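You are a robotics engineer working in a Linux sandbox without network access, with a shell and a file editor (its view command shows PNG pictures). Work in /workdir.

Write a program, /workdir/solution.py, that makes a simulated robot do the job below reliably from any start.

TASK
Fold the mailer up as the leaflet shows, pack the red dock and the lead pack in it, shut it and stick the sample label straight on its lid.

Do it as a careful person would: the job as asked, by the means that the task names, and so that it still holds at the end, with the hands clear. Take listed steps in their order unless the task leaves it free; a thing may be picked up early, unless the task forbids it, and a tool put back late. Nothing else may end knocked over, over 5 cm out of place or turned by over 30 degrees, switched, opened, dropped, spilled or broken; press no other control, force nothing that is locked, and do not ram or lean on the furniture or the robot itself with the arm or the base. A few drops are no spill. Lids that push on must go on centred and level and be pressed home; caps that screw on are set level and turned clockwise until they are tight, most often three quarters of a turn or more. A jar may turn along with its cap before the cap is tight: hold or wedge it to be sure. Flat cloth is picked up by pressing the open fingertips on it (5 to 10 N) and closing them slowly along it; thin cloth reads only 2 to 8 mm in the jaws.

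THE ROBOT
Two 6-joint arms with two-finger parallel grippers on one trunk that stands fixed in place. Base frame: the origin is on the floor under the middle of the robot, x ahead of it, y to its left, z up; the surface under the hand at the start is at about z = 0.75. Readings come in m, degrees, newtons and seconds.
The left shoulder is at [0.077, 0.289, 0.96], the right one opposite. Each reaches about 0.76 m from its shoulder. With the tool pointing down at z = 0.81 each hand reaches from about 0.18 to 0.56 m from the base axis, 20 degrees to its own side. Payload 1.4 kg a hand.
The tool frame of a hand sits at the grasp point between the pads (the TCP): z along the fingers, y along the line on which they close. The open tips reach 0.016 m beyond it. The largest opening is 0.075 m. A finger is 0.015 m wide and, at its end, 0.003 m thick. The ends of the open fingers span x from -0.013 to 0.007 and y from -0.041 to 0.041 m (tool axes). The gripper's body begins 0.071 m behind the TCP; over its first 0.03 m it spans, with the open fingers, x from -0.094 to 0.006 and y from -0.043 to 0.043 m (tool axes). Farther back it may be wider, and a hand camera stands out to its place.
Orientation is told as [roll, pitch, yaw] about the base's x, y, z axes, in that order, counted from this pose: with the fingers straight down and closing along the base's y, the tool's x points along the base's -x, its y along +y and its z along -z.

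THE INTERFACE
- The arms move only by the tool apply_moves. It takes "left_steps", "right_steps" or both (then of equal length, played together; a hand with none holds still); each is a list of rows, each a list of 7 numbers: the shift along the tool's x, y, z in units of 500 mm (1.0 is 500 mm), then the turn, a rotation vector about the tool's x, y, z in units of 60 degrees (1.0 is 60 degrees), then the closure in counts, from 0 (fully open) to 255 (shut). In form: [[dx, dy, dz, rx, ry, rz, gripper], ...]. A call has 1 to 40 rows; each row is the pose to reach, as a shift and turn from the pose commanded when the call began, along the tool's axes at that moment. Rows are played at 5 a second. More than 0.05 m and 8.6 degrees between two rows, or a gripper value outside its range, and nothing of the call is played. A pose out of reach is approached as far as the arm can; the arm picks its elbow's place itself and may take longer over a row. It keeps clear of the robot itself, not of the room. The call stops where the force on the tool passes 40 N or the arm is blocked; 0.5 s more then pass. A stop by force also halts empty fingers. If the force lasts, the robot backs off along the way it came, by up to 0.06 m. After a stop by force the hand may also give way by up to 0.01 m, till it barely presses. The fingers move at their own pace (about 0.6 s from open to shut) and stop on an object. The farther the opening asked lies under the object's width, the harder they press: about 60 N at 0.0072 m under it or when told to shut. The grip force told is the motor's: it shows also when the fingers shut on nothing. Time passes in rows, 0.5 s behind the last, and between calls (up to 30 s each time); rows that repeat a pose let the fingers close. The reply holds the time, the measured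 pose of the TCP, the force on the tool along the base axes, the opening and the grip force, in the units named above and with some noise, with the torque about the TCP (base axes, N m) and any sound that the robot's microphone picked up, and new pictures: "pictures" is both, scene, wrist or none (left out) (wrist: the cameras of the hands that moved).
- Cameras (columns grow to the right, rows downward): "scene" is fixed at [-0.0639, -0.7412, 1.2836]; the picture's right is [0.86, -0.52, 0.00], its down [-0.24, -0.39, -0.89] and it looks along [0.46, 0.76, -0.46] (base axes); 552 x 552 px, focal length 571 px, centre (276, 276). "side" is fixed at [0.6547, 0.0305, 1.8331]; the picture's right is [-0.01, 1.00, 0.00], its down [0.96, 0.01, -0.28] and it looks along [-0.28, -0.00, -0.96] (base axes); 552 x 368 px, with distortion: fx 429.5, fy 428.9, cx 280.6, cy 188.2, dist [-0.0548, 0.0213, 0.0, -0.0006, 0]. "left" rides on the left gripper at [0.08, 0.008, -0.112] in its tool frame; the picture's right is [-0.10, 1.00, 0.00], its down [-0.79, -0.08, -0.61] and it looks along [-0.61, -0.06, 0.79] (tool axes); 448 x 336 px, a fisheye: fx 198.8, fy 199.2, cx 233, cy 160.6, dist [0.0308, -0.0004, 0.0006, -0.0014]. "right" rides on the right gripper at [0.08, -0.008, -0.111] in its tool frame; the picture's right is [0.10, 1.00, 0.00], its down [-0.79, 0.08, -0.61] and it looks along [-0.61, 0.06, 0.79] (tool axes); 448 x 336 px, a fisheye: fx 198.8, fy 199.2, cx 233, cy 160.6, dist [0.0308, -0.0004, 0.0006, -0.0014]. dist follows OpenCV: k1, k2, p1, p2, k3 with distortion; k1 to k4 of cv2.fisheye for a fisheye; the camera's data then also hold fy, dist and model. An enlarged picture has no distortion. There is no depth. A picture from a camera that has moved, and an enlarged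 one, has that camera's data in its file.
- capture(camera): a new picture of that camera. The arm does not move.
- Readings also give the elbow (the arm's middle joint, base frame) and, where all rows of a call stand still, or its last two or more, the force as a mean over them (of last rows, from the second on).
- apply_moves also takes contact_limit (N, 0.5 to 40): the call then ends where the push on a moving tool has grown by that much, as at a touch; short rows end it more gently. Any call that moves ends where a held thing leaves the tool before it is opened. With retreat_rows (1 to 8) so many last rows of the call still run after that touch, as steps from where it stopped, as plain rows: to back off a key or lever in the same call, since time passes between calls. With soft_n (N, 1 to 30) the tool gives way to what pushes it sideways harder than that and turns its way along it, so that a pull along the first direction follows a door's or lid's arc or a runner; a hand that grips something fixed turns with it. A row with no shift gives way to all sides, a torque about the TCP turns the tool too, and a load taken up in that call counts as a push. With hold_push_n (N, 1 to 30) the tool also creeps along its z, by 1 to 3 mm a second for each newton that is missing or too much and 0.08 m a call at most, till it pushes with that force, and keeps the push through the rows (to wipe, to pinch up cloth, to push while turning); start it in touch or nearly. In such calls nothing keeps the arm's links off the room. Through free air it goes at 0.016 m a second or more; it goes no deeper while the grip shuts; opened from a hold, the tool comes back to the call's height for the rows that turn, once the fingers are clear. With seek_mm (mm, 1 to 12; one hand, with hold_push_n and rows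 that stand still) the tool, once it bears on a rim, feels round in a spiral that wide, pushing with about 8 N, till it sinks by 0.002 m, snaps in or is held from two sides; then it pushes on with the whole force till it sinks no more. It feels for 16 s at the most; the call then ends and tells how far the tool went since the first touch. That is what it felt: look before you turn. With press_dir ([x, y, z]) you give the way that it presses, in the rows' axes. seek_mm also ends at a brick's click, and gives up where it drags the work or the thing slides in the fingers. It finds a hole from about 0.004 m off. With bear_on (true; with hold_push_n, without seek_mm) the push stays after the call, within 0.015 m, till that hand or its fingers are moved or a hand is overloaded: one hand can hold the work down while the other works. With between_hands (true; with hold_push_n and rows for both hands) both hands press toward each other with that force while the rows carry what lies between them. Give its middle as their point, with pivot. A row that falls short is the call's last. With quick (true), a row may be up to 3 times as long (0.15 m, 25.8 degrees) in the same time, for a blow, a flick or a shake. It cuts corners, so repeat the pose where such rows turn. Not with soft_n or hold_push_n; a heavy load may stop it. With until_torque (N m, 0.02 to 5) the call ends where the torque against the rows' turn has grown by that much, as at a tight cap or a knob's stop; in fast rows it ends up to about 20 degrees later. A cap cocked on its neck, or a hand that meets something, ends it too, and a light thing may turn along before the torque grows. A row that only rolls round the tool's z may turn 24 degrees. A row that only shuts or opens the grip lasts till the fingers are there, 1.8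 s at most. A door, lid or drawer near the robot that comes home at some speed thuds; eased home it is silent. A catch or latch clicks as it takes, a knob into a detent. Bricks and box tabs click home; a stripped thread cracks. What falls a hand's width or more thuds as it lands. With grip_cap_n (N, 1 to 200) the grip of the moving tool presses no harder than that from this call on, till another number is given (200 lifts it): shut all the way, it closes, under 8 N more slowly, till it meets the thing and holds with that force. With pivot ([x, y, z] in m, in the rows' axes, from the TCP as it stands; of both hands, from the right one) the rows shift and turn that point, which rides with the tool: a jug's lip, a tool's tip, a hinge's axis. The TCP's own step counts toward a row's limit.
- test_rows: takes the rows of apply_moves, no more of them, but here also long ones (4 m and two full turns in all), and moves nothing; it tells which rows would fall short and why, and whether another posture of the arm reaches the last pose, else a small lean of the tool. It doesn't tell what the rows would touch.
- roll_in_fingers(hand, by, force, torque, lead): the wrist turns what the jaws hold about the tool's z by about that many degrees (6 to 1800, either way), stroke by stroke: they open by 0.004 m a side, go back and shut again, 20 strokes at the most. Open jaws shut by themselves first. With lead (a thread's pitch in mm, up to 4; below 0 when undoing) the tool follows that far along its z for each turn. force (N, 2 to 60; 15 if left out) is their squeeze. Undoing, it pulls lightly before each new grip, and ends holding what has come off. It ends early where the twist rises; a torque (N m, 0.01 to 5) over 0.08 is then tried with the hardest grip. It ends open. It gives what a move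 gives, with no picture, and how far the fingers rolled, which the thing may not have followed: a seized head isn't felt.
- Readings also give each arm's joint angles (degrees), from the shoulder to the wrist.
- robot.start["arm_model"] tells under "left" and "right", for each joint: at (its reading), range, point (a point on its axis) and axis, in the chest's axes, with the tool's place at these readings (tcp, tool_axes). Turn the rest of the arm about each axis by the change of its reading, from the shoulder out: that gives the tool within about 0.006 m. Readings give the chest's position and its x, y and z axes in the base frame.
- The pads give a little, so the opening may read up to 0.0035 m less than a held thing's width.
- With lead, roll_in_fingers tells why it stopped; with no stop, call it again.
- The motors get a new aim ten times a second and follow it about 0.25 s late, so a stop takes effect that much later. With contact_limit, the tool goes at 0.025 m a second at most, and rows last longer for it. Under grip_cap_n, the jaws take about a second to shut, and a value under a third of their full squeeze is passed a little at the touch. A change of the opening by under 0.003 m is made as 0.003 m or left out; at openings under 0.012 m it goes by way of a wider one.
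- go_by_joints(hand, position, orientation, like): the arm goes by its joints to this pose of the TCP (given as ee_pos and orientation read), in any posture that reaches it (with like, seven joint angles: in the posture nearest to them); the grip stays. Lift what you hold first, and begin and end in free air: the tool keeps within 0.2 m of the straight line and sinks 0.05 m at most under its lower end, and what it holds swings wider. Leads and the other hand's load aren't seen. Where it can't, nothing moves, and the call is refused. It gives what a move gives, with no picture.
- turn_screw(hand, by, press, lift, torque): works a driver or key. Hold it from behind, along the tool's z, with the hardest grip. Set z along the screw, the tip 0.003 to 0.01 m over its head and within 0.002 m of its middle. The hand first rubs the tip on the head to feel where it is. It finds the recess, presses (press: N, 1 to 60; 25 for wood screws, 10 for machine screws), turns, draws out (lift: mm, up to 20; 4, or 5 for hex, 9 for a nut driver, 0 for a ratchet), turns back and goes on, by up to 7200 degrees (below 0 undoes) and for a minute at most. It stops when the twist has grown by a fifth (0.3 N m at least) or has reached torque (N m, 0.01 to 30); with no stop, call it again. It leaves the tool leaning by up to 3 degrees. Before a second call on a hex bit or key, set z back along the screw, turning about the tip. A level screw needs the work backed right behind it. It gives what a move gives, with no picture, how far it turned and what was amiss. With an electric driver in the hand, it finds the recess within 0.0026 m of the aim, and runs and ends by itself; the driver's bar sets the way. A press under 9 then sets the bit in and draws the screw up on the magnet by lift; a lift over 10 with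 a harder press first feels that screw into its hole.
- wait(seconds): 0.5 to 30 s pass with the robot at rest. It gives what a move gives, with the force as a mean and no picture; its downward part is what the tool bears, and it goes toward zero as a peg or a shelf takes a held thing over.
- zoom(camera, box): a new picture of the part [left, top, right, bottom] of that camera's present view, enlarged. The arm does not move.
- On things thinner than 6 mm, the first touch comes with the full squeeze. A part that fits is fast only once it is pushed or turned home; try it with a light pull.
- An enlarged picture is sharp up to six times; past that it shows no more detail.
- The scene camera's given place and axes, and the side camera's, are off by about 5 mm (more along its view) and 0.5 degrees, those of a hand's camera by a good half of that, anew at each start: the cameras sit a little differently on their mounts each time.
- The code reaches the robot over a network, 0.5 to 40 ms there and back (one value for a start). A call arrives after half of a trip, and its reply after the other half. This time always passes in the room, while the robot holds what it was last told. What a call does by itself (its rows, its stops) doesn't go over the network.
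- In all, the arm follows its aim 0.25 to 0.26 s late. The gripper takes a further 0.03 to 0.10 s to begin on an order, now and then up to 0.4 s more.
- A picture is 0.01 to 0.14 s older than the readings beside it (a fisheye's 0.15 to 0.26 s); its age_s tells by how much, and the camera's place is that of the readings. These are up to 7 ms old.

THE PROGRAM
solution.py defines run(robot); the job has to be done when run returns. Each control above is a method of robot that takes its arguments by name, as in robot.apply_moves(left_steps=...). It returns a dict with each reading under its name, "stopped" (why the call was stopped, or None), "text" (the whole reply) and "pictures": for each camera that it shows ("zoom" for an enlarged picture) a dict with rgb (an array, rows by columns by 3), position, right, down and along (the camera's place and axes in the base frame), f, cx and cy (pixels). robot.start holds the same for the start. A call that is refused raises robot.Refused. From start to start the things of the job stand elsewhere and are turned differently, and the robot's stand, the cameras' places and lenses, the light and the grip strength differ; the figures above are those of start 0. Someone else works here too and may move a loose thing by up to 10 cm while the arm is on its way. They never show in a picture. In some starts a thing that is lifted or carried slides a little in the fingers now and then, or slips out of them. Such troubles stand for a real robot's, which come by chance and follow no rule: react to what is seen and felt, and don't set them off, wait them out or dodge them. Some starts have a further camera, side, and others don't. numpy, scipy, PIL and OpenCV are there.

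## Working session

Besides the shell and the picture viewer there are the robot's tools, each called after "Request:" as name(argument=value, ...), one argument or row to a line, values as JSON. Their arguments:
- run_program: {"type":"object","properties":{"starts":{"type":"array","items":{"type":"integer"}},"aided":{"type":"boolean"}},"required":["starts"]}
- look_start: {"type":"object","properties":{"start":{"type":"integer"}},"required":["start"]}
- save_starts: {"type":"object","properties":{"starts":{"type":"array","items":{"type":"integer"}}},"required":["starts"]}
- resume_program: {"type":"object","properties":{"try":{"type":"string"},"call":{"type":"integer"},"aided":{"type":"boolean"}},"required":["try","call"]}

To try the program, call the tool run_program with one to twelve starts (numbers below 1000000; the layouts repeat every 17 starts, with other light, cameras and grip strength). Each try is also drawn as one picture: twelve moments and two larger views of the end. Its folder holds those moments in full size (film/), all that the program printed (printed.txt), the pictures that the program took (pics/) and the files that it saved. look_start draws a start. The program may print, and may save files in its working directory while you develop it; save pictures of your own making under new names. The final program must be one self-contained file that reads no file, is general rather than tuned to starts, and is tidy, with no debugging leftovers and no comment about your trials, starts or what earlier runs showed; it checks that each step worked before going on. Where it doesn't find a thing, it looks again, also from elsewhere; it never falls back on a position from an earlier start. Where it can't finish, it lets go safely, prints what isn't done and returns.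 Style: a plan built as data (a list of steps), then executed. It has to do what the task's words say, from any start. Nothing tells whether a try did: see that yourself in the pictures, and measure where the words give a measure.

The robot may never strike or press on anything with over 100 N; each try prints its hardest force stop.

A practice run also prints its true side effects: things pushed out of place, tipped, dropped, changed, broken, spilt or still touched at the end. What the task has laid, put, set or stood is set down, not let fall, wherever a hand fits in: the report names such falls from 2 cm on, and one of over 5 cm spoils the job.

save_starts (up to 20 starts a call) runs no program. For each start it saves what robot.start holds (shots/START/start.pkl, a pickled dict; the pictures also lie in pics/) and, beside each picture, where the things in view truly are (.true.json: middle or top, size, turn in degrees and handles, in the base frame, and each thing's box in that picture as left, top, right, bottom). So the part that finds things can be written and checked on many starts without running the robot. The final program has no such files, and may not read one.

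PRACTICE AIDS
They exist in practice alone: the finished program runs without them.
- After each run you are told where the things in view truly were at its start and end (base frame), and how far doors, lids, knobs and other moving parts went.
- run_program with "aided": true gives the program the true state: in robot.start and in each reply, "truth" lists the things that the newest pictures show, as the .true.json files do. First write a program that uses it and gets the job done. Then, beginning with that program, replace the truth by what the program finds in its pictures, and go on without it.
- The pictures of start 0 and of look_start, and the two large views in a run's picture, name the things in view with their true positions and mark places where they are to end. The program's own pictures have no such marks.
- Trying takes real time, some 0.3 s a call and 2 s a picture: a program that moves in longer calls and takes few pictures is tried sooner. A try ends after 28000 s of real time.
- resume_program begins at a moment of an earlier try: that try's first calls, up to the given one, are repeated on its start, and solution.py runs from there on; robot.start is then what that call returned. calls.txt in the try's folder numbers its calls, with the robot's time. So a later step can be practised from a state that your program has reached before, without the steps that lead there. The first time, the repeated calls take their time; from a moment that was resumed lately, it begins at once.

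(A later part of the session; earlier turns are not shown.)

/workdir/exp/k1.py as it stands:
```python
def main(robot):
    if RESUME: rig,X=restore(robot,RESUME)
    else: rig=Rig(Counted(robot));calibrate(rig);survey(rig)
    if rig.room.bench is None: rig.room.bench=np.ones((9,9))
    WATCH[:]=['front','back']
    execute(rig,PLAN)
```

```bash
cd /workdir; for s in 17 23 32 19; do echo "-- $s"; awk '/## kink the right/{n++} n>=1&&n<=2' runs/062_start$s/log.txt | grep -v '^==' | head -20 | cut -c1-120; done
```

```text
-- 17
## kink the right flap
   plan right 0 0.0 [0. 0. 0. 0. 0.] 0.0 [0. 0. 0. 0. 0.]
   near 0.78 [ 3.2 -0.8  1. ] [ 0.9 -0.7 -0. ]
    feel [5.]
    feel [5. 5.]
     4 @348 [-29. -30. -35.] [0.] 0/0 [6, 6] 90/88 w 50 50
## kink the right flap
   plan right 0 0.0 [0. 0. 0. 0. 0.] 0.0 [0. 0. 0. 0. 0.]
   near 0.75 [ 2.6 -2.3  1.5] [ 0.6 -0.7  0.1]
    feel [5.]
    feel [5. 5.]
     4 @362 [-28. -31. -35.] [0.] 0/0 [6, 6] 90/88 w 50 50
-- 23
## kink the right flap
   plan right 0 0.0 [0. 0. 0. 0. 0.] 0.0 [0. 0. 0. 0. 0.]
   near 0.68 [0.2 0.7 2.7] [ 0.7 -0.6  0.2]
    feel [5.]
    feel [5. 5.]
     4 @382 [-31. -47. -49.] [0.] 0/0 [6, 6] 88/88 w 50 50
## kink the right flap
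   plan right 0 0.0 [0. 0. 0. 0. 0.] 0.0 [0. 0. 0. 0. 0.]
   near 0.68 [-0.4 -0.7  2.7] [ 0.6 -0.5  0.1]
    feel [5.]
    feel [5. 5.]
     4 @396 [-31. -46. -47.] [0.] 0/0 [6, 6] 88/88 w 50 50
-- 32
## kink the right flap
   plan right 0 0.0 [0. 0. 0. 0. 0.] 0.0 [0. 0. 0. 0. 0.]
   near 0.77 [-0.4  2.3  1.9] [ 0.6 -0.1  0.2]
    feel [5.]
    feel [5. 5.]
     4 @446 [-27. -47. -27.] [0.] 0/-0 [6, 6] 88/88 w 50 50
## kink the right flap
   plan right 0 0.0 [0. 0. 0. 0. 0.] 0.0 [0. 0. 0. 0. 0.]
   near 0.74 [-1.   0.3  2.1] [ 0.5 -0.2  0.2]
    feel [5.]
    feel [5. 5.]
     4 @460 [-28. -49. -28.] [0.] -0/-0 [6, 6] 88/88 w 50 50
-- 19
## kink the right flap
   plan right 0 0.0 [0. 0. 0. 0. 0.] 0.0 [0. 0. 0. 0. 0.]
   near 0.74 [-2.2  2.4 -0.7] [0.5 0.5 0.1]
    feel [-1.1]
    feel [-0.1]
    feel [ 2.6 -2. ]
     4 @355 [ 1. -4.  3.] [0.] 3/3 [6, 6] 88/88 w 51 50
     5 @356 [ 1. -4.  2.] [1.] 13/13 [13, 13] 88/88 w 51 50
     6 @357 [ 1. -4.  2.] [0.8] 14/24 [15, 24] 88/88 w 51 50
     7 @358 [ 1. -4.  4.] [0.6] 14/40 [14, 40] 88/88 w 51 50
## roll in the right wall
   plan right 2 0.57 [0. 0. 0.] 0.49 [-0.3  0.5  0.4  0.5 -0.8]
   near 0.79 [-3.3  0.6 -1.1] [ 0.5 -0.4  0.2]
     4 @368 [-3. -1. -3.] [0. 0.] 14/10/38 [4, 12, 48] 88/88 w 0 0
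     5 @369 [ 0. -0.  1.] [-0.1 -0.9] 32/9/35 [24, 12, 48] 88/88 w 0 0
     6 @370 [-1.  0.  1.] [-0.2 -0.6] 59/8/32 [48, 12, 48] 88/88 w 0 0
     7 @371 [0. 1. 2.] [-0.2 -0.2] 80/7/31 [68, 12, 48] 88/88 w 46 46
     8 @372 [2. 5. 2.] [-0.1  0.2] 90/12/41 [83, 12, 54] 88/88 w 55 54
     9 @373 [1. 4. 1.] [0.6 0.6] 90/24/55 [85, 12, 74] 88/88 w 55 53
     10 @374 [3. 1. 1.] [0.6] 90/24/80 [87, 12, 92] 88/88 w 44 44
```

```bash
cd /workdir && for s in 17 20 21 23 32; do echo "-- $s"; awk '/## kink the left/{p=1} /## straighten/{p=0} p' runs/062_start$s/log.txt | grep -v '^==\|^##' | head -20 | cut -c1-100; done
```

```text
-- 17
   plan left 0 0.0 [0. 0. 0. 0. 0.] 0.0 [0. 0. 0. 0. 0.]
   near 0.69 [-0.9  0.5  2.9] [-0.4  0.  -0.1]
    feel [1.]
    feel [-0.9 -0.2]
     4 @259 [0. 1. 7.] [0.] 1/1 [6, 6] 80/69 w 50 50
     5 @260 [-1.  3.  0.] [1.8] 12/13 [13, 13] 80/69 w 50 50
     6 @261 [-1.  5.  1.] [1.6] 14/28 [15, 24] 80/69 w 50 50
     7 @262 [ 3. 23.  8.] [1.1] 15/48 [14, 40] 80/69 w 50 50
     7 @263 [ 3. 18.  8.] [-1.] 13/44 [14, 40] 80/69 w 50 50
     7 @264 [ 2. 13.  8.] [-2.6] 11/40 [14, 40] 80/69 w 50 50
-- 20
   plan left 0 0.0 [0. 0. 0. 0. 0.] 0.0 [0. 0. 0. 0. 0.]
   near 0.66 [0.6 0.4 1.2] [-0.2 -0.2  0. ]
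    feel [1.2]
    feel [ 2.4 -1.4]
     4 @226 [-0. -0.  1.] [0.] 5/5 [6, 6] 78/68 w 50 50
     5 @227 [-0.  1. -0.] [0.5] 13/14 [13, 13] 78/68 w 50 50
     6 @228 [ 4. 25.  3.] [0.2] -0/-0 [15, 24] 78/68 w 50 50
   plan left 0 0.0 [0. 0. 0. 0. 0.] 0.01 [0. 0. 0. 0. 0.]
   near 0.66 [0.1 0.4 1.6] [-0.2 -0.1 -0. ]
    feel [1.7]
    feel [ 1.5 -1.3]
     4 @240 [ 0. -0.  4.] [0.] 1/1 [6, 6] 78/68 w 50 50
     5 @241 [-0.  1. -1.] [1.6] 13/14 [13, 13] 78/68 w 50 50
     6 @242 [-0.  1.  0.] [1.] 14/25 [15, 24] 78/68 w 50 50
     7 @243 [ 0.  2. -1.] [0.9] 11/45 [14, 40] 78/68 w 50 50
-- 21
   plan left 0 0.0 [0. 0. 0. 0. 0.] 0.0 [0. 0. 0. 0. 0.]
   near 0.77 [-0.3  0.   1.4] [-0.4 -0.  -0.1]
    feel [0.8]
    feel [ 0.3 -1.2]
     4 @238 [-0. -1.  2.] [0.] 3/3 [6, 6] 79/57 w 50 50
     5 @239 [-0.  0.  1.] [0.9] 12/13 [13, 13] 79/57 w 50 50
     6 @240 [ 1. 16.  0.] [1.1] -2/5 [15, 24] 79/57 w 50 50
     7 @241 [-1. 15.  7.] [-1.3] -2/5 [14, 40] 79/57 w 50 50
     7 @242 [-1. 10.  8.] [-2.9] -2/5 [14, 40] 79/57 w 50 50
     7 @243 [-2.  7.  8.] [-3.6] -2/5 [14, 40] 79/57 w 50 50
   plan left 0 0.0 [0. 0. 0. 0. 0.] 0.0 [0. 0. 0. 0. 0.]
   near 0.76 [-0.7  0.2  2.1] [-0.3 -0.1 -0.2]
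    feel [1.6]
    feel [ 2.  -1.4]
     4 @255 [ 0. -0.  3.] [0.] 1/8 [6, 6] 79/57 w 50 50
     5 @256 [0. 0. 0.] [1.2] 8/18 [13, 13] 79/57 w 50 50
     6 @257 [1. 4. 1.] [1.2] 13/30 [15, 24] 79/57 w 50 50
     7 @258 [1. 3. 3.] [0.8] 12/46 [14, 40] 79/57 w 50 50
-- 23
   plan left 0 0.0 [0. 0. 0. 0. 0.] 0.0 [0. 0. 0. 0. 0.]
   near 0.65 [-0.8  2.2  0.9] [-0.  -0.   0.4]
    feel [1.2]
    feel [1.  2.5]
     4 @279 [1. 4. 6.] [0.] 0/0 [6, 6] 80/67 w 50 50
     5 @280 [1. 5. 1.] [1.6] 12/12 [13, 13] 80/67 w 50 50
     6 @281 [ 1. 27.  2.] [1.2] -2/2 [15, 24] 80/67 w 50 50
   plan left 0 0.0 [0. 0. 0. 0. 0.] 0.0 [0. 0. 0. 0. 0.]
   near 0.65 [0.2 2.3 0.8] [-0.   0.   0.4]
    feel [1.1]
    feel [0.5 1.7]
     4 @293 [1. 3. 6.] [0.] 0/4 [6, 6] 80/68 w 50 50
     5 @294 [0. 4. 0.] [1.6] 10/14 [13, 13] 80/68 w 51 50
     6 @295 [1. 4. 1.] [1.2] 14/24 [15, 24] 80/68 w 51 50
     7 @296 [ 3. 23.  7.] [0.8] 16/44 [14, 40] 80/68 w 50 50
     7 @297 [ 3. 19.  8.] [-1.6] 14/41 [14, 40] 80/68 w 50 50
     7 @298 [ 4. 13.  9.] [-3.4] 13/37 [14, 40] 80/68 w 50 50
-- 32
   plan left 0 0.0 [0. 0. 0. 0. 0.] 0.0 [0. 0. 0. 0. 0.]
   near 0.63 [1.6 4.7 1.8] [-0.5 -0.4  0.2]
    feel [1.2]
    feel [ 1.8 -2. ]
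     4 @343 [-1. -1.  3.] [0.] 2/2 [6, 6] 78/64 w 51 50
     5 @344 [-1.  0.  1.] [1.1] 12/13 [13, 13] 78/64 w 51 50
     6 @345 [ 2. 28.  3.] [1.2] -0/-0 [15, 24] 78/64 w 50 50
   plan left 0 0.0 [0. 0. 0. 0. 0.] 0.0 [0. 0. 0. 0. 0.]
   near 0.67 [1.4 5.3 2. ] [-0.5 -0.2  0.1]
    feel [1.6]
    feel [-0.2 -2. ]
     4 @357 [-0. -1.  3.] [0.] 1/1 [6, 6] 78/64 w 50 50
     5 @358 [-1. -1.  2.] [1.] 11/12 [13, 13] 78/64 w 51 50
     6 @359 [-1.  2.  0.] [1.4] 14/26 [15, 24] 78/64 w 50 50
     7 @360 [-0.  5.  1.] [1.1] 13/47 [14, 40] 78/64 w 50 50
     7 @361 [ 1. 14. -0.] [0.6] 13/53 [14, 40] 78/64 w 50 50
     7 @362 [ 1. 13.  0.] [-1.4] 13/53 [14, 40] 78/64 w 50 50
```

```bash
cd /workdir && wc -l src/*.py exp/dev.py exp/k1.py
```

```text
   133 src/a_geom.py
   107 src/b_kin.py
    74 src/c_cam.py
   138 src/d_blank.py
    82 src/e_room.py
   265 src/f_rig.py
    96 src/g_acalib.py
   277 src/g_track.py
   129 src/g_zsurvey.py
   182 src/h_stroke.py
   413 src/i_fold.py
    79 src/j_lid.py
    63 src/p_plan.py
   122 exp/dev.py
     6 exp/k1.py
  2166 total
```

```bash
cd /workdir && cat src/f_rig.py
```

```text
# ---------------------------------------------------------------- motion
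NO_PUSH = np.zeros(3)
LEANS = rot(unit(RANDOM.standard_normal((1500, 3))), np.linspace(0, 45, 1500))


class Arm:
    """One arm: its readings, its command, and how its true pose differs from what is read."""

    def __init__(self, hand, reading):
        self.hand, self.s = hand, SIDE[hand]
        self.offset, self.lean, self.mount = np.zeros(6), np.zeros(6), np.eye(4)
        self.opening, self.sent_opening, self.at_work = OPEN, OPEN, False
        self.update(reading)
        self.relax()

    def update(self, reading):
        h = self.hand
        self.told = pose(tool_axes(*reading[h + '_orientation']), reading[h + '_ee_pos']) @ TIP
        self.q = ik(h, self.told)
        self.width = reading[h + '_gripper_width']
        self.force = np.array(reading[h + '_contact_force'], float)

    def relax(self):
        """The command has become the measured pose."""
        self.command, self.aim, self.push, self.queue = self.q.copy(), self.q.copy(), NO_PUSH, np.zeros((0, 7))

    def error(self, q, lean=0.0):
        return self.offset + SAG * gravity_load(self.hand, q) - BACKLASH * lean

    def true_pose(self, q, lean=0.0):
        return fk(self.hand, q + self.error(q, lean))

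    @property
    def pose(self):
        return self.true_pose(self.q, self.lean)

    @property
    def goal(self):
        return self.true_pose(self.aim)

    def solve(self, T):
        """Joint readings at which the hand truly is at T."""
        q = ik(self.hand, T)
        return q - self.error(q)

    def within_reach(self, T, margin=8):
        """T, leaned about the fingertips no more than the arm needs, or None."""
        leaned = pose(LEANS @ T[:3, :3], T[:3, 3])
        fine = joint_margin(self.solve(leaned)) > margin
        return leaned[fine.argmax()] if fine.any() else None

    def bodies(self, T=None, opening=None, push=None):
        """The arm's balls where it truly is and where its command lies."""
        T, opening, push = (self.goal, self.opening, self.push) if T is None else (T, opening, push)
        q = self.solve(T)
        return arm_balls(self.hand, np.stack([ik(self.hand, T), q + give(self.hand, q, push)]), opening)

    def commands(self, q, openings, pushes):
        """The joint command for each step of a way: led by friction and by the push."""
        leans, last = [], self.aim if self.push.any() or len(self.queue) else self.q
        for step in q:
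            self.lean = np.clip(self.lean + (step - last) / np.radians(0.2), -1, 1)
            leans.append(self.lean)
            last = step
        self.aim, self.push, self.opening = q[-1], pushes[-1], openings[-1]
        return np.c_[q + (0.85 * FRICTION + BACKLASH) * np.array(leans) + give(self.hand, q, pushes), openings]

    def queued(self, count=0):
        """The last command sent and those that wait, the last one repeated till so many wait."""
        rows = np.r_[[[*self.command, self.sent_opening]], self.queue]
        return rows[np.minimum(np.arange(max(count + 1, len(rows))), len(rows) - 1)]

    def rows(self, count):
        """Takes so many commands off the queue, as rows."""
        commands, self.queue = self.queued(count)[1:count + 1], self.queue[count:]
        D = TIP @ inv(fk(self.hand, self.command)) @ fk(self.hand, commands[:, :6]) @ inv(TIP)
        self.command, self.sent_opening = commands[-1, :6], commands[-1, 6]
        closure = np.clip(255 * (1 - commands[:, 6] / OPEN), 0, 255)
        return np.c_[D[:, :3, 3] / 0.5, np.degrees(log_rot(D[:, :3, :3])) / 60, closure].tolist()


def resample(values, counts):
    """Each stretch between two rows of values cut into so many steps."""
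    return np.concatenate([np.linspace(a, b, n + 1)[1:] for a, b, n in zip(values, values[1:], counts)])


def steps_for(poses, step, turn):
    distance, angle = gap(poses[:-1], poses[1:])
    return np.ceil(np.maximum(np.maximum(distance / step, angle / turn), 1e-6)).astype(int)


class Rig:
    """Both arms, the cameras and the room."""

    def __init__(self, robot):
        self.robot, self.reply, self.room, self.clicks = robot, robot.start, Room(), 0
        self.arms = {hand: Arm(hand, robot.start) for hand in SIDE}
        self.left, self.right = self.arms.values()

    def other(self, arm):
        return self.right if arm is self.left else self.left

    def call(self, name, **arguments):
        reply = getattr(self.robot, name)(**arguments)
        if 'left_ee_pos' in reply:
            for line in reply['text'].split('\n'):  # DEV
                if line and not line.startswith(('t:', 'left_', 'right_', 'chest', 'left joints', 'right joints')):  # DEV
                    log('   !', self.robot.n, line[:170])  # DEV
            self.reply = reply
            self.clicks += len(re.findall('heard:.*click', reply['text']))
            for arm in self.arms.values():
                arm.update(reply)
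        return reply

    def enqueue(self, arm, commands):
        """Queues joint commands in rows that are short enough, as early as the other arm's queue leaves room for them."""
        other, commands = self.other(arm), np.r_[arm.queued()[-1:], commands]
        commands = resample(commands, steps_for(fk(arm.hand, commands[:, :6]) @ inv(TIP), 0.046, 8.2))
        start, theirs = len(arm.queue), other.queue[len(arm.queue):]
        if len(theirs):
            mine, theirs = arm_balls(arm.hand, commands[:, :6], commands[:, 6]), arm_balls(other.hand, theirs[:, :6], theirs[:, 6])
            apart = np.array([(norm(theirs[:, :, None] - balls) - RADII[:, None] - RADII).min((1, 2)) for balls in mine])
            row, their_row = np.nonzero(apart < np.minimum(0.03, apart[:, -1:] - 0.003))
            start += min(max(their_row - row + 3, default=0), len(theirs))
        arm.queue = np.r_[arm.queued(start)[1:], commands]

    def flush(self, **options):
        """Plays all that is queued. Card that gives way between the fingers ends a call, but not the move."""
        while count := min(40, max(len(arm.queue) for arm in self.arms.values())):
            queues = {arm: arm.queue for arm in self.arms.values() if len(arm.queue)}
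            reply = self.call('apply_moves', **{arm.hand + '_steps': arm.rows(count) for arm in queues}, **options)
            if gave_way := re.search(r'row (\d+).*left the tool', reply['stopped'] or ''):
                for arm in queues:
                    arm.command, arm.queue = arm.q.copy(), arm.queue[:0]
                for arm, queue in queues.items():
                    self.enqueue(arm, queue[min(int(gave_way[1]), len(queue)) - 1:])
            elif reply['stopped'] or 'out of reach' in reply['text']:
                for arm in queues:
                    self.call('go_by_joints', hand=arm.hand, position=list(self.reply[arm.hand + '_ee_pos']),
                              orientation=list(self.reply[arm.hand + '_orientation']))
                    arm.relax()
                raise Trouble('a move fell short: %s' % (reply['stopped'] or 'out of reach'))

    def wait(self, seconds):
        self.flush()
        self.call('wait', seconds=seconds)

    def move(self, arm, poses, opening=None, push=NO_PUSH, step=0.028, turn=5.0):
        """Queues straight lines through the poses."""
        poses = np.r_[[arm.goal], np.reshape(poses, (-1, 4, 4))]
        extras = np.zeros((len(poses), 7))
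        extras[0], extras[1:, 0], extras[1:, 1:] = [arm.opening, *wrench(arm.push)], arm.opening if opening is None else opening, wrench(push)
        change = np.diff(extras, axis=0)
        counts = np.maximum(steps_for(poses, step, turn), np.ceil(np.maximum(norm(change[:, 1:4] / [2.5, 2.5, 5.5]), abs(change[:, 0]) / 0.014))).astype(int)
        q = arm.solve(np.concatenate([blend(A, B, np.arange(1, n + 1) / n) for A, B, n in zip(poses, poses[1:], counts)]))
        if joint_margin(q).min() < 1:
            raise Trouble('the %s hand cannot reach %s' % (arm.hand, np.round(poses[-1, :3, 3], 2)))
        extras = resample(extras, counts)
        self.enqueue(arm, arm.commands(q, extras[:, 0], extras[:, 1:]))

    def travel(self, arm, T, opening=None, touching=()):
        """Queues a curve through free air to T that keeps the arm clear."""
        opening = arm.opening if opening is None else opening
        first, last, others = arm.aim, arm.solve(T), Sweep(self.other(arm).bodies())
        if joint_margin(last) < 1:
            raise Trouble('the %s hand cannot reach %s' % (arm.hand, np.round(T[:3, 3], 2)))
        scale = np.radians([12, 12, 15, 15, 15, 20])

        def curve(X, t):
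            t = t[:, None]
            return first + (last - first) * t + 3 * t * (1 - t) * scale * ((1 - t) * X[:, None, :6] + t * X[:, None, 6:])

        def opening_at(t):
            return arm.opening + (opening - arm.opening) * np.clip(3 * t - 1, 0, 1)

        def tightness(X):
            t = (1 - np.cos(np.linspace(0, np.pi, 22))) / 2
            q = curve(X, t)
            balls = arm_balls(arm.hand, q + arm.error((first + last) / 2), opening_at(t))
            balls = balls.reshape(-1, *balls.shape[2:])
            tight = np.maximum(self.room.crowding(balls, touching=touching), others.crowding(balls)).reshape(len(X), -1)
            tips = balls[:, 0].reshape(len(X), -1, 3)
            away = np.minimum(norm(tips - tips[:, :1]), norm(tips - tips[:, -1:]))
            loose = self.room.crowding(balls - np.clip(0.3 * away, 0, 0.02).reshape(-1, 1, 1) * EZ, touching=touching).reshape(len(X), -1)
            return np.maximum(np.maximum(tight, 0.6 * np.minimum(loose, 1.5)), strain(q))

        def cost(X):
            tight = tightness(X)
            return (tight ** 2).max(1) + (tight ** 2).mean(1) + 0.01 * (X ** 2).sum(1)
        x = np.zeros(12)
        straight = tightness(x[None])[0]
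        if straight.max() > max(0.3, straight[0], straight[-1]) + 0.05:
            x = search(cost, 12, count=24, rounds=6)[1]
            if tightness(x[None]).max() > max(0.92, straight[0] + 0.1):
                raise Trouble('no way for the %s hand to %s' % (arm.hand, np.round(T[:3, 3], 2)))
        t = np.linspace(0, 1, 41)
        distance, angle = gap(*(lambda P: (P[:-1], P[1:]))(fk(arm.hand, curve(x[None], t)[0])))
        length = np.r_[0, np.cumsum(np.maximum(distance / 0.038, angle / 7.0) + 1e-6)]
        n = int(np.ceil(length[-1])) + 1
        even = np.arange(1, n + 1) / n
        t = np.interp(length[-1] * (even - 0.1 * np.sin(2 * np.pi * even) / np.pi), length, t)
        self.enqueue(arm, arm.commands(curve(x[None], t)[0], opening_at(t), np.zeros((n, 3))))

    def free_pose(self, arm, T, others=None):
        """The pose nearest to T in which the arm has room, or None."""
        T = arm.within_reach(T)
        if T is None:
            return None
        others = others or Sweep(self.other(arm).bodies())

        def poses(X):
            return shift(0.02 * X[..., :3]) @ T @ pose(rv(0.2 * X[..., 3:]), np.zeros(3))

        def tightness(X):
            q = ik(arm.hand, poses(X))
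            balls = arm_balls(arm.hand, q, OPEN)
            return np.max([strain(q - arm.offset), self.room.crowding(balls), others.crowding(balls)], 0)
        if tightness(np.zeros((1, 6))) < 0.4:
            return T
        x = search(lambda X: 30 * tightness(X) ** 2 + (X ** 2).sum(1), 6, count=30, rounds=5)[1]
        return poses(x) if tightness(x[None]) < 0.6 else None

    def rise(self, arm, height=0.05):
        """Draws the hand back along its fingers and upward."""
        T = arm.goal
        T = shift(height * unit(EZ - T[:3, 2])) @ T
        leaned = arm.within_reach(T, 3)
        self.move(arm, T if leaned is None else leaned, step=0.015)

    def clear_way(self, arm, bodies):
        """Sends the arm toward its home if it stands where the other one is to go."""
        sweep = Sweep(bodies)
        if sweep.crowding(arm.bodies()).max() > 0:
            T = self.free_pose(arm, home_pose(arm), sweep)
            self.travel(arm, home_pose(arm) if T is None else T)

    def grip(self, arm, opening, **options):
        self.move(arm, [arm.goal] * 3, opening, arm.push)
        self.flush(**options)

    def settle(self, arm, tolerance=0.0012, tries=3):
        """Nudges each joint until the hand is where it was sent."""
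        self.flush()
        for _ in range(tries):
            if gap(arm.pose, arm.goal)[0] < tolerance:
                break
            miss = arm.aim + BACKLASH * arm.lean - arm.q
            onward = miss * arm.lean > 0
            back = ~onward & (np.abs(miss) > np.radians([0.3, 0.15, 0.17, 0.3, 0.4, 0.6]))
            arm.lean = np.where(back, np.sign(miss), arm.lean)
            lead = arm.command + miss * (onward | back) + back * (1.5 * FRICTION + 2 * BACKLASH) * arm.lean
            self.enqueue(arm, [[*lead, arm.opening]])
            self.flush()

    def hand_view(self, arm, box=None):
        """A picture from a hand at rest, placed by the arm's true pose."""
        self.flush()
        if box is None:
            view = View(self.call('capture', camera=arm.hand)['pictures'][arm.hand])
        else:
            view = View(self.call('zoom', camera=arm.hand, box=[int(v) for v in box])['pictures']['zoom'])
        view.T = arm.pose @ arm.mount @ inv(arm.told) @ view.told
        return view
```

```bash
cd /workdir && cat src/h_stroke.py src/p_plan.py
```

```text
# ---------------------------------------------------------------- strokes
PAD, TIPS = mm(5.5, 0, 0), mm(5.5, 2.5, 0)       # half the size of a pad's end and of the shut fingertips


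def key(point, axes, opening=SHUT, push=NO_PUSH, folds=None, finger=0, half=TIPS, toward=-EZ, against=None, share=0.0,
        back=0.0, moved=np.eye(4), step=0.008, ways=(), feel=()):
    """One moment of a stroke: the hand, turned like axes, has its fingertips at point.

    finger (1 or -1) means the inner end of one finger instead. Of a patch of that half size, the corner is meant that
    leads toward; against is a panel's slab that the fingers must stay behind. share blends the stroke's first and
    last free turn, back draws the hand back along its fingers, and moved then carries the whole pose along.
    step is how far a row goes on the way there; ways are the directions in which the work holds the hand back,
    and feel those in which a touch tells where the work truly is."""
    return dict(point=np.array(point, float), axes=axes, opening=opening, push=wrench(push), folds=folds or {},
                finger=finger, half=half, toward=toward, against=against, share=share, back=back, moved=moved, step=step,
                ways=np.reshape(ways, (-1, 3)), feel=np.reshape(feel, (-1, 3)))


def overlap(k, R, p):
    """How far the fingers reach through the panel that they push."""
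    balls = np.concatenate([(FINGER + [0, k['opening'] / 2, 0, 0]) * [1, s, 1, 1] for s in (1, -1) if s * k['finger'] >= 0])
    centres = apply(pose(R, p), balls[:, :3])
    beside = np.maximum((centres @ k['against'][:8, :3].T + k['against'][:8, 3]).max(-1) - 0.003, 0)
    return np.maximum(((centres - k['point']) @ k['toward'] + balls[:, 3] - 0.001 - 3 * beside).max(-1), 0)


class Stroke:
    """A hand's way, told in the frame of the work, with some freedom in how the hand is turned.

    It comes through free air, meets the work, works and leaves: four lists of keys.
    freedom holds rotation vectors (degrees) for its beginning and its end; slide holds shifts of the whole way."""

    def __init__(self, arm, frame, parts, freedom, touching, slide=(), reach=0.03):
        self.arm, self.frame, self.keys, self.touching, self.reach = arm, frame, sum(parts, []), touching, reach
        self.meets, self.works, self.leaves, _ = np.cumsum([len(part) for part in parts])
        self.freedom = [np.radians(np.reshape(f, (-1, 3))) for f in freedom]
        self.slide = np.reshape(slide, (-1, 3))
        self.size = sum(map(len, self.freedom)) + len(self.slide)
        self.x, self.price = np.zeros(self.size), np.full(self.size, 0.03)
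        self.openings = np.array([k['opening'] for k in self.keys])

    @property
    def pushes(self):
        return np.array([k['push'] for k in self.keys]) @ np.kron(np.eye(2), self.frame[:3, :3].T)

    def poses(self, X=None):
        if X is None:
            return self.poses(self.x[None])[:, 0]
        first, change, slide = np.split(2 * np.tanh(X / 2), np.cumsum([len(f) for f in self.freedom]), 1)
        first, poses = rv(first @ self.freedom[0]), []
        for k in self.keys:
            R = (rv(k['share'] * change @ self.freedom[1]) @ first if k['share'] else first) @ k['axes']
            corner = k['finger'] * k['opening'] / 2 * EY + k['half'] * np.tanh(8 * k['toward'] @ R)
            p = k['point'] + slide @ self.slide - turned(R, corner)
            if k['against'] is not None:
                p = p - overlap(k, R, p)[:, None] * k['toward']
            poses.append(self.frame @ k['moved'] @ pose(R, p - k['back'] * R[..., 2]))
        return np.array(poses)

    def play(self, rig, first, last=None):
        part = slice(first, last)
        if self.keys[part]:
            steps = np.array([k['step'] for k in self.keys[part]])
            rig.move(self.arm, self.poses()[part], self.openings[part], self.pushes[part], steps, 5.0)

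    def come(self, rig):
        rig.travel(self.arm, self.poses()[0], self.openings[0])
        self.arm.at_work = True
        self.play(rig, 1, self.meets)

    def sight(self, rig):
        """Corrects the way by what the hand's own camera sees of the mailer."""
        rig.move(self.arm, self.arm.goal)
        self.frame = inv(hand_error(rig, self.arm)) @ self.frame
        self.play(rig, self.meets - 1, self.meets)
        rig.settle(self.arm, 0.0025, 2)

    def meet(self, rig):
        arm = self.arm
        for n in range(self.meets, self.works):
            self.play(rig, n, n + 1)
            feel = self.keys[n]['feel'] @ self.frame[:3, :3].T
            for _ in range(3 * len(feel)):
                rig.flush()
                short = np.clip(feel @ (arm.pose - arm.goal)[:3, 3], -0.005, 0.005)
                self.frame = shift(short @ feel) @ self.frame
                log('    feel', (short * 1e3).round(1))  # DEV
                if short.min() > -0.001 or len(feel) > 1:
                    break
                self.play(rig, n, n + 1)

    def begin(self, rig):
        if self.tight > 0.9:
            why(self, rig.room)  # DEV
            raise NoRoom('there is no room for the %s hand' % self.arm.hand)
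        self.come(rig)
        self.sight(rig)
        self.meet(rig)

    def work(self, rig):
        """Plays key by key, pushing on harder where the hand is held back. False if the hand lost its way."""
        arm, poses, extra = self.arm, self.poses(), np.zeros(3)
        for n in range(self.works, self.leaves):
            k = self.keys[n]
            ways = k['ways'] @ self.frame[:3, :3].T
            extra = ways @ extra @ ways
            for _ in range(3 if n == self.leaves - 1 else 1):
                rig.move(arm, poses[n], k['opening'], self.pushes[n] + wrench(extra), k['step'], 5.0)
                rig.flush()
                miss = (arm.goal - arm.pose)[:3, 3]
                log('    ', n, '@%d' % rig.robot.n, (miss @ self.frame[:3, :3] * 1e3).round(), (ways @ extra).round(1), ang(rig, *k['folds']), [round(a) for a in k['folds'].values() if np.ndim(a) == 0], ang(rig, *WATCH), 'w', round(arm.width * 1e3), round(k['opening'] * 1e3))  # DEV
                if norm(miss) > 0.025:
                    return False
                leads = give(arm.hand, arm.aim, ways)
                extra = np.clip(ways @ extra + 0.8 * np.linalg.solve(leads * STIFFNESS @ leads.T, ways @ miss), -5, 5) @ ways
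                if norm(ways @ miss) < 0.003:
                    break
        return True

    def leave(self, rig):
        if self.arm.at_work:
            self.play(rig, self.leaves)
        self.arm.at_work = False

    def bodies(self):
        return self.arm.bodies(self.poses(), self.openings, self.pushes)

    def tightness(self, X, room, others=None, weight=1.0, moves=None):
        """How tight the way is at each key: 0 with room to spare, 1 at a touch or a joint's stop."""
        arm, tight = self.arm, []
        for n, (k, T, push) in enumerate(zip(self.keys, self.poses(X), self.pushes)):
            q = ik(arm.hand, T if moves is None else moves @ T)
            balls, led = arm_balls(arm.hand, q, k['opening']), q - arm.offset + give(arm.hand, q, push)
            touching = self.touching if self.meets <= n < len(self.keys) - 1 else ()
            parts = [room.crowding(balls, k['folds'], touching, self.reach, moves), strain(q - arm.offset), strain(led)]
            if k['against'] is None:
                parts.append(1 - T[:, :3, 2] @ (self.frame @ k['moved'])[:3, :3] @ k['toward'] / 0.15)
            if others is not None:
                parts.append(weight * others.crowding(balls))
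                if push.any():
                    parts.append(weight * others.crowding(arm_balls(arm.hand, led, k['opening'])))
            tight.append(np.max(parts, 0))
        return np.array(tight)

    def choose(self, room, others=None, weight=1.0, spread=1.0):
        """Picks the free turns that leave the most room; others is the other arm's sweep."""
        def cost(X):
            tight = self.tightness(X, room, others, weight) ** 2
            return tight.max(0) + 0.3 * tight.mean(0) + X ** 2 @ self.price
        self.cost, self.x = search(cost, self.size, self.x, count=40, rounds=5, spread=spread)
        self.tight = self.tightness(self.x[None], room, others).max()
        return self


def best_of(strokes, room, others=None):
    return min((s.choose(room, others) for s in strokes), key=lambda s: s.cost)


def plan_pair(room, strokes, holds):
    """The best stroke of one hand together with a hold of the other."""
    pairs, strokes = [], sorted((s.choose(room) for s in strokes), key=lambda s: s.cost)
    for attempt in range(4):
        for stroke in map(copy.copy, strokes):
            if pairs and stroke.cost > pairs[0][0] - 0.05:
                break
            hold = holds(stroke)
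            if attempt % 2:
                stroke.choose(room, Sweep(hold.choose(room).bodies()), 0.2)
            for weight in (0.3, 1.0):
                hold.choose(room, Sweep(stroke.bodies()), weight, 0.8)
                stroke.choose(room, Sweep(hold.bodies()), weight, 0.7)
                if hold.tight < 0.3:
                    break
            hold.tight = hold.tightness(hold.x[None], room, Sweep(stroke.bodies())).max()
            pairs = sorted(pairs + [(stroke.cost + hold.cost, stroke, hold)], key=lambda pair: pair[0])
        _, stroke, hold = pairs[0]
        if not 0.5 + 0.1 * attempt < max(stroke.tight, hold.tight) < 2.5 - 0.5 * attempt:
            break
    log('   plan', stroke.arm.hand, attempt, round(stroke.tight, 2), stroke.x.round(1), round(hold.tight, 2), hold.x.round(1))  # DEV
    return stroke, hold


# ---------------------------------------------------------------- the plan
Step = namedtuple('Step', 'name act arguments done tries')


def bent(*names, by):
    return lambda room: max(room.folds[name] for name in names) > by


def ears_begun(room, end):
    return max(room.folds[end + ' ear ' + side] for side in SIDE) > 25


def folded_in(end, side):
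    return lambda room: room.folds['%s ear %s' % (end, side)] > (76 if room.folds['outer ' + side] < 20 else 60)


def upright(end):
    return lambda room: room.folds[end] > 83 or room.tried['straighten the %s wall' % end] > 0 or room.clicked


PLAN = [
    Step('raise the front wall', raise_front, (), bent('front', by=35), 14),
    Step('set the front wall upright', overfold_front, (), lambda room: room.folds['front'] > (68 if room.folds['back'] > 20 else 78) or ears_begun(room, 'front'), 6),
    Step('lift a wing', lift_wing, (), bent('wing left', 'wing right', 'back', by=26), 14),
    Step('raise the back wall', raise_back, (), lambda room: room.folds['back'] > 66 or ears_begun(room, 'back'), 7),
    *[Step('fold in the %s %s ear' % (side, end), fold_ear, (end, side), folded_in(end, side), 7) for end in ('back', 'front') for side in SIDE],
    *[step for side in SIDE for step in (
        Step('kink the %s flap' % side, kink_side, (side,), lambda room, side=side: room.folds['top ' + side] + room.folds['inner ' + side] > 14, 10),
        *[Step('straighten the %s wall' % end, right_wall, (end,), upright(end), 3) for end in ('front', 'back')],
        Step('roll in the %s wall' % side, roll_side, (side,), lambda room, side=side: side in room.clicked, 4))],
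    Step('bend the tuck', bend_tuck, (), bent('tuck', by=62), 4),
    *[step for side in SIDE for step in (
        Step('bend the %s wing' % side, bend_wing, (side,), bent('wing ' + side, by=30), 4),
        Step('crease the %s wing' % side, crease_wing, (side,), bent('wing ' + side, by=84), 4))],
    Step('shut the lid', shut_lid, (), bent('lid', by=84), 3),
]


def let_go(rig):
    """Draws both hands back from whatever they work on."""
    for arm in sorted(rig.arms.values(), key=lambda arm: norm(arm.push)):
        if arm.at_work:
            with contextlib.suppress(Trouble):
                draw_back(rig, arm)
                rig.flush()


def execute(rig, plan):
    """Always works on the first step that is not done, and looks at the result."""
    room = rig.room
    while step := next((step for step in plan if not step.done(room)), None):
        if room.tried[step.name] >= step.tries:
            raise Trouble('could not ' + step.name)
        room.tried[step.name] += 1
        STEP[0] = step.name; log('##', step.name)  # DEV
        try:
            step.act(rig, *step.arguments)
        except Trouble as trouble:
            log('TROUBLE', trouble)  # DEV
            let_go(rig)
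        look(rig)
```

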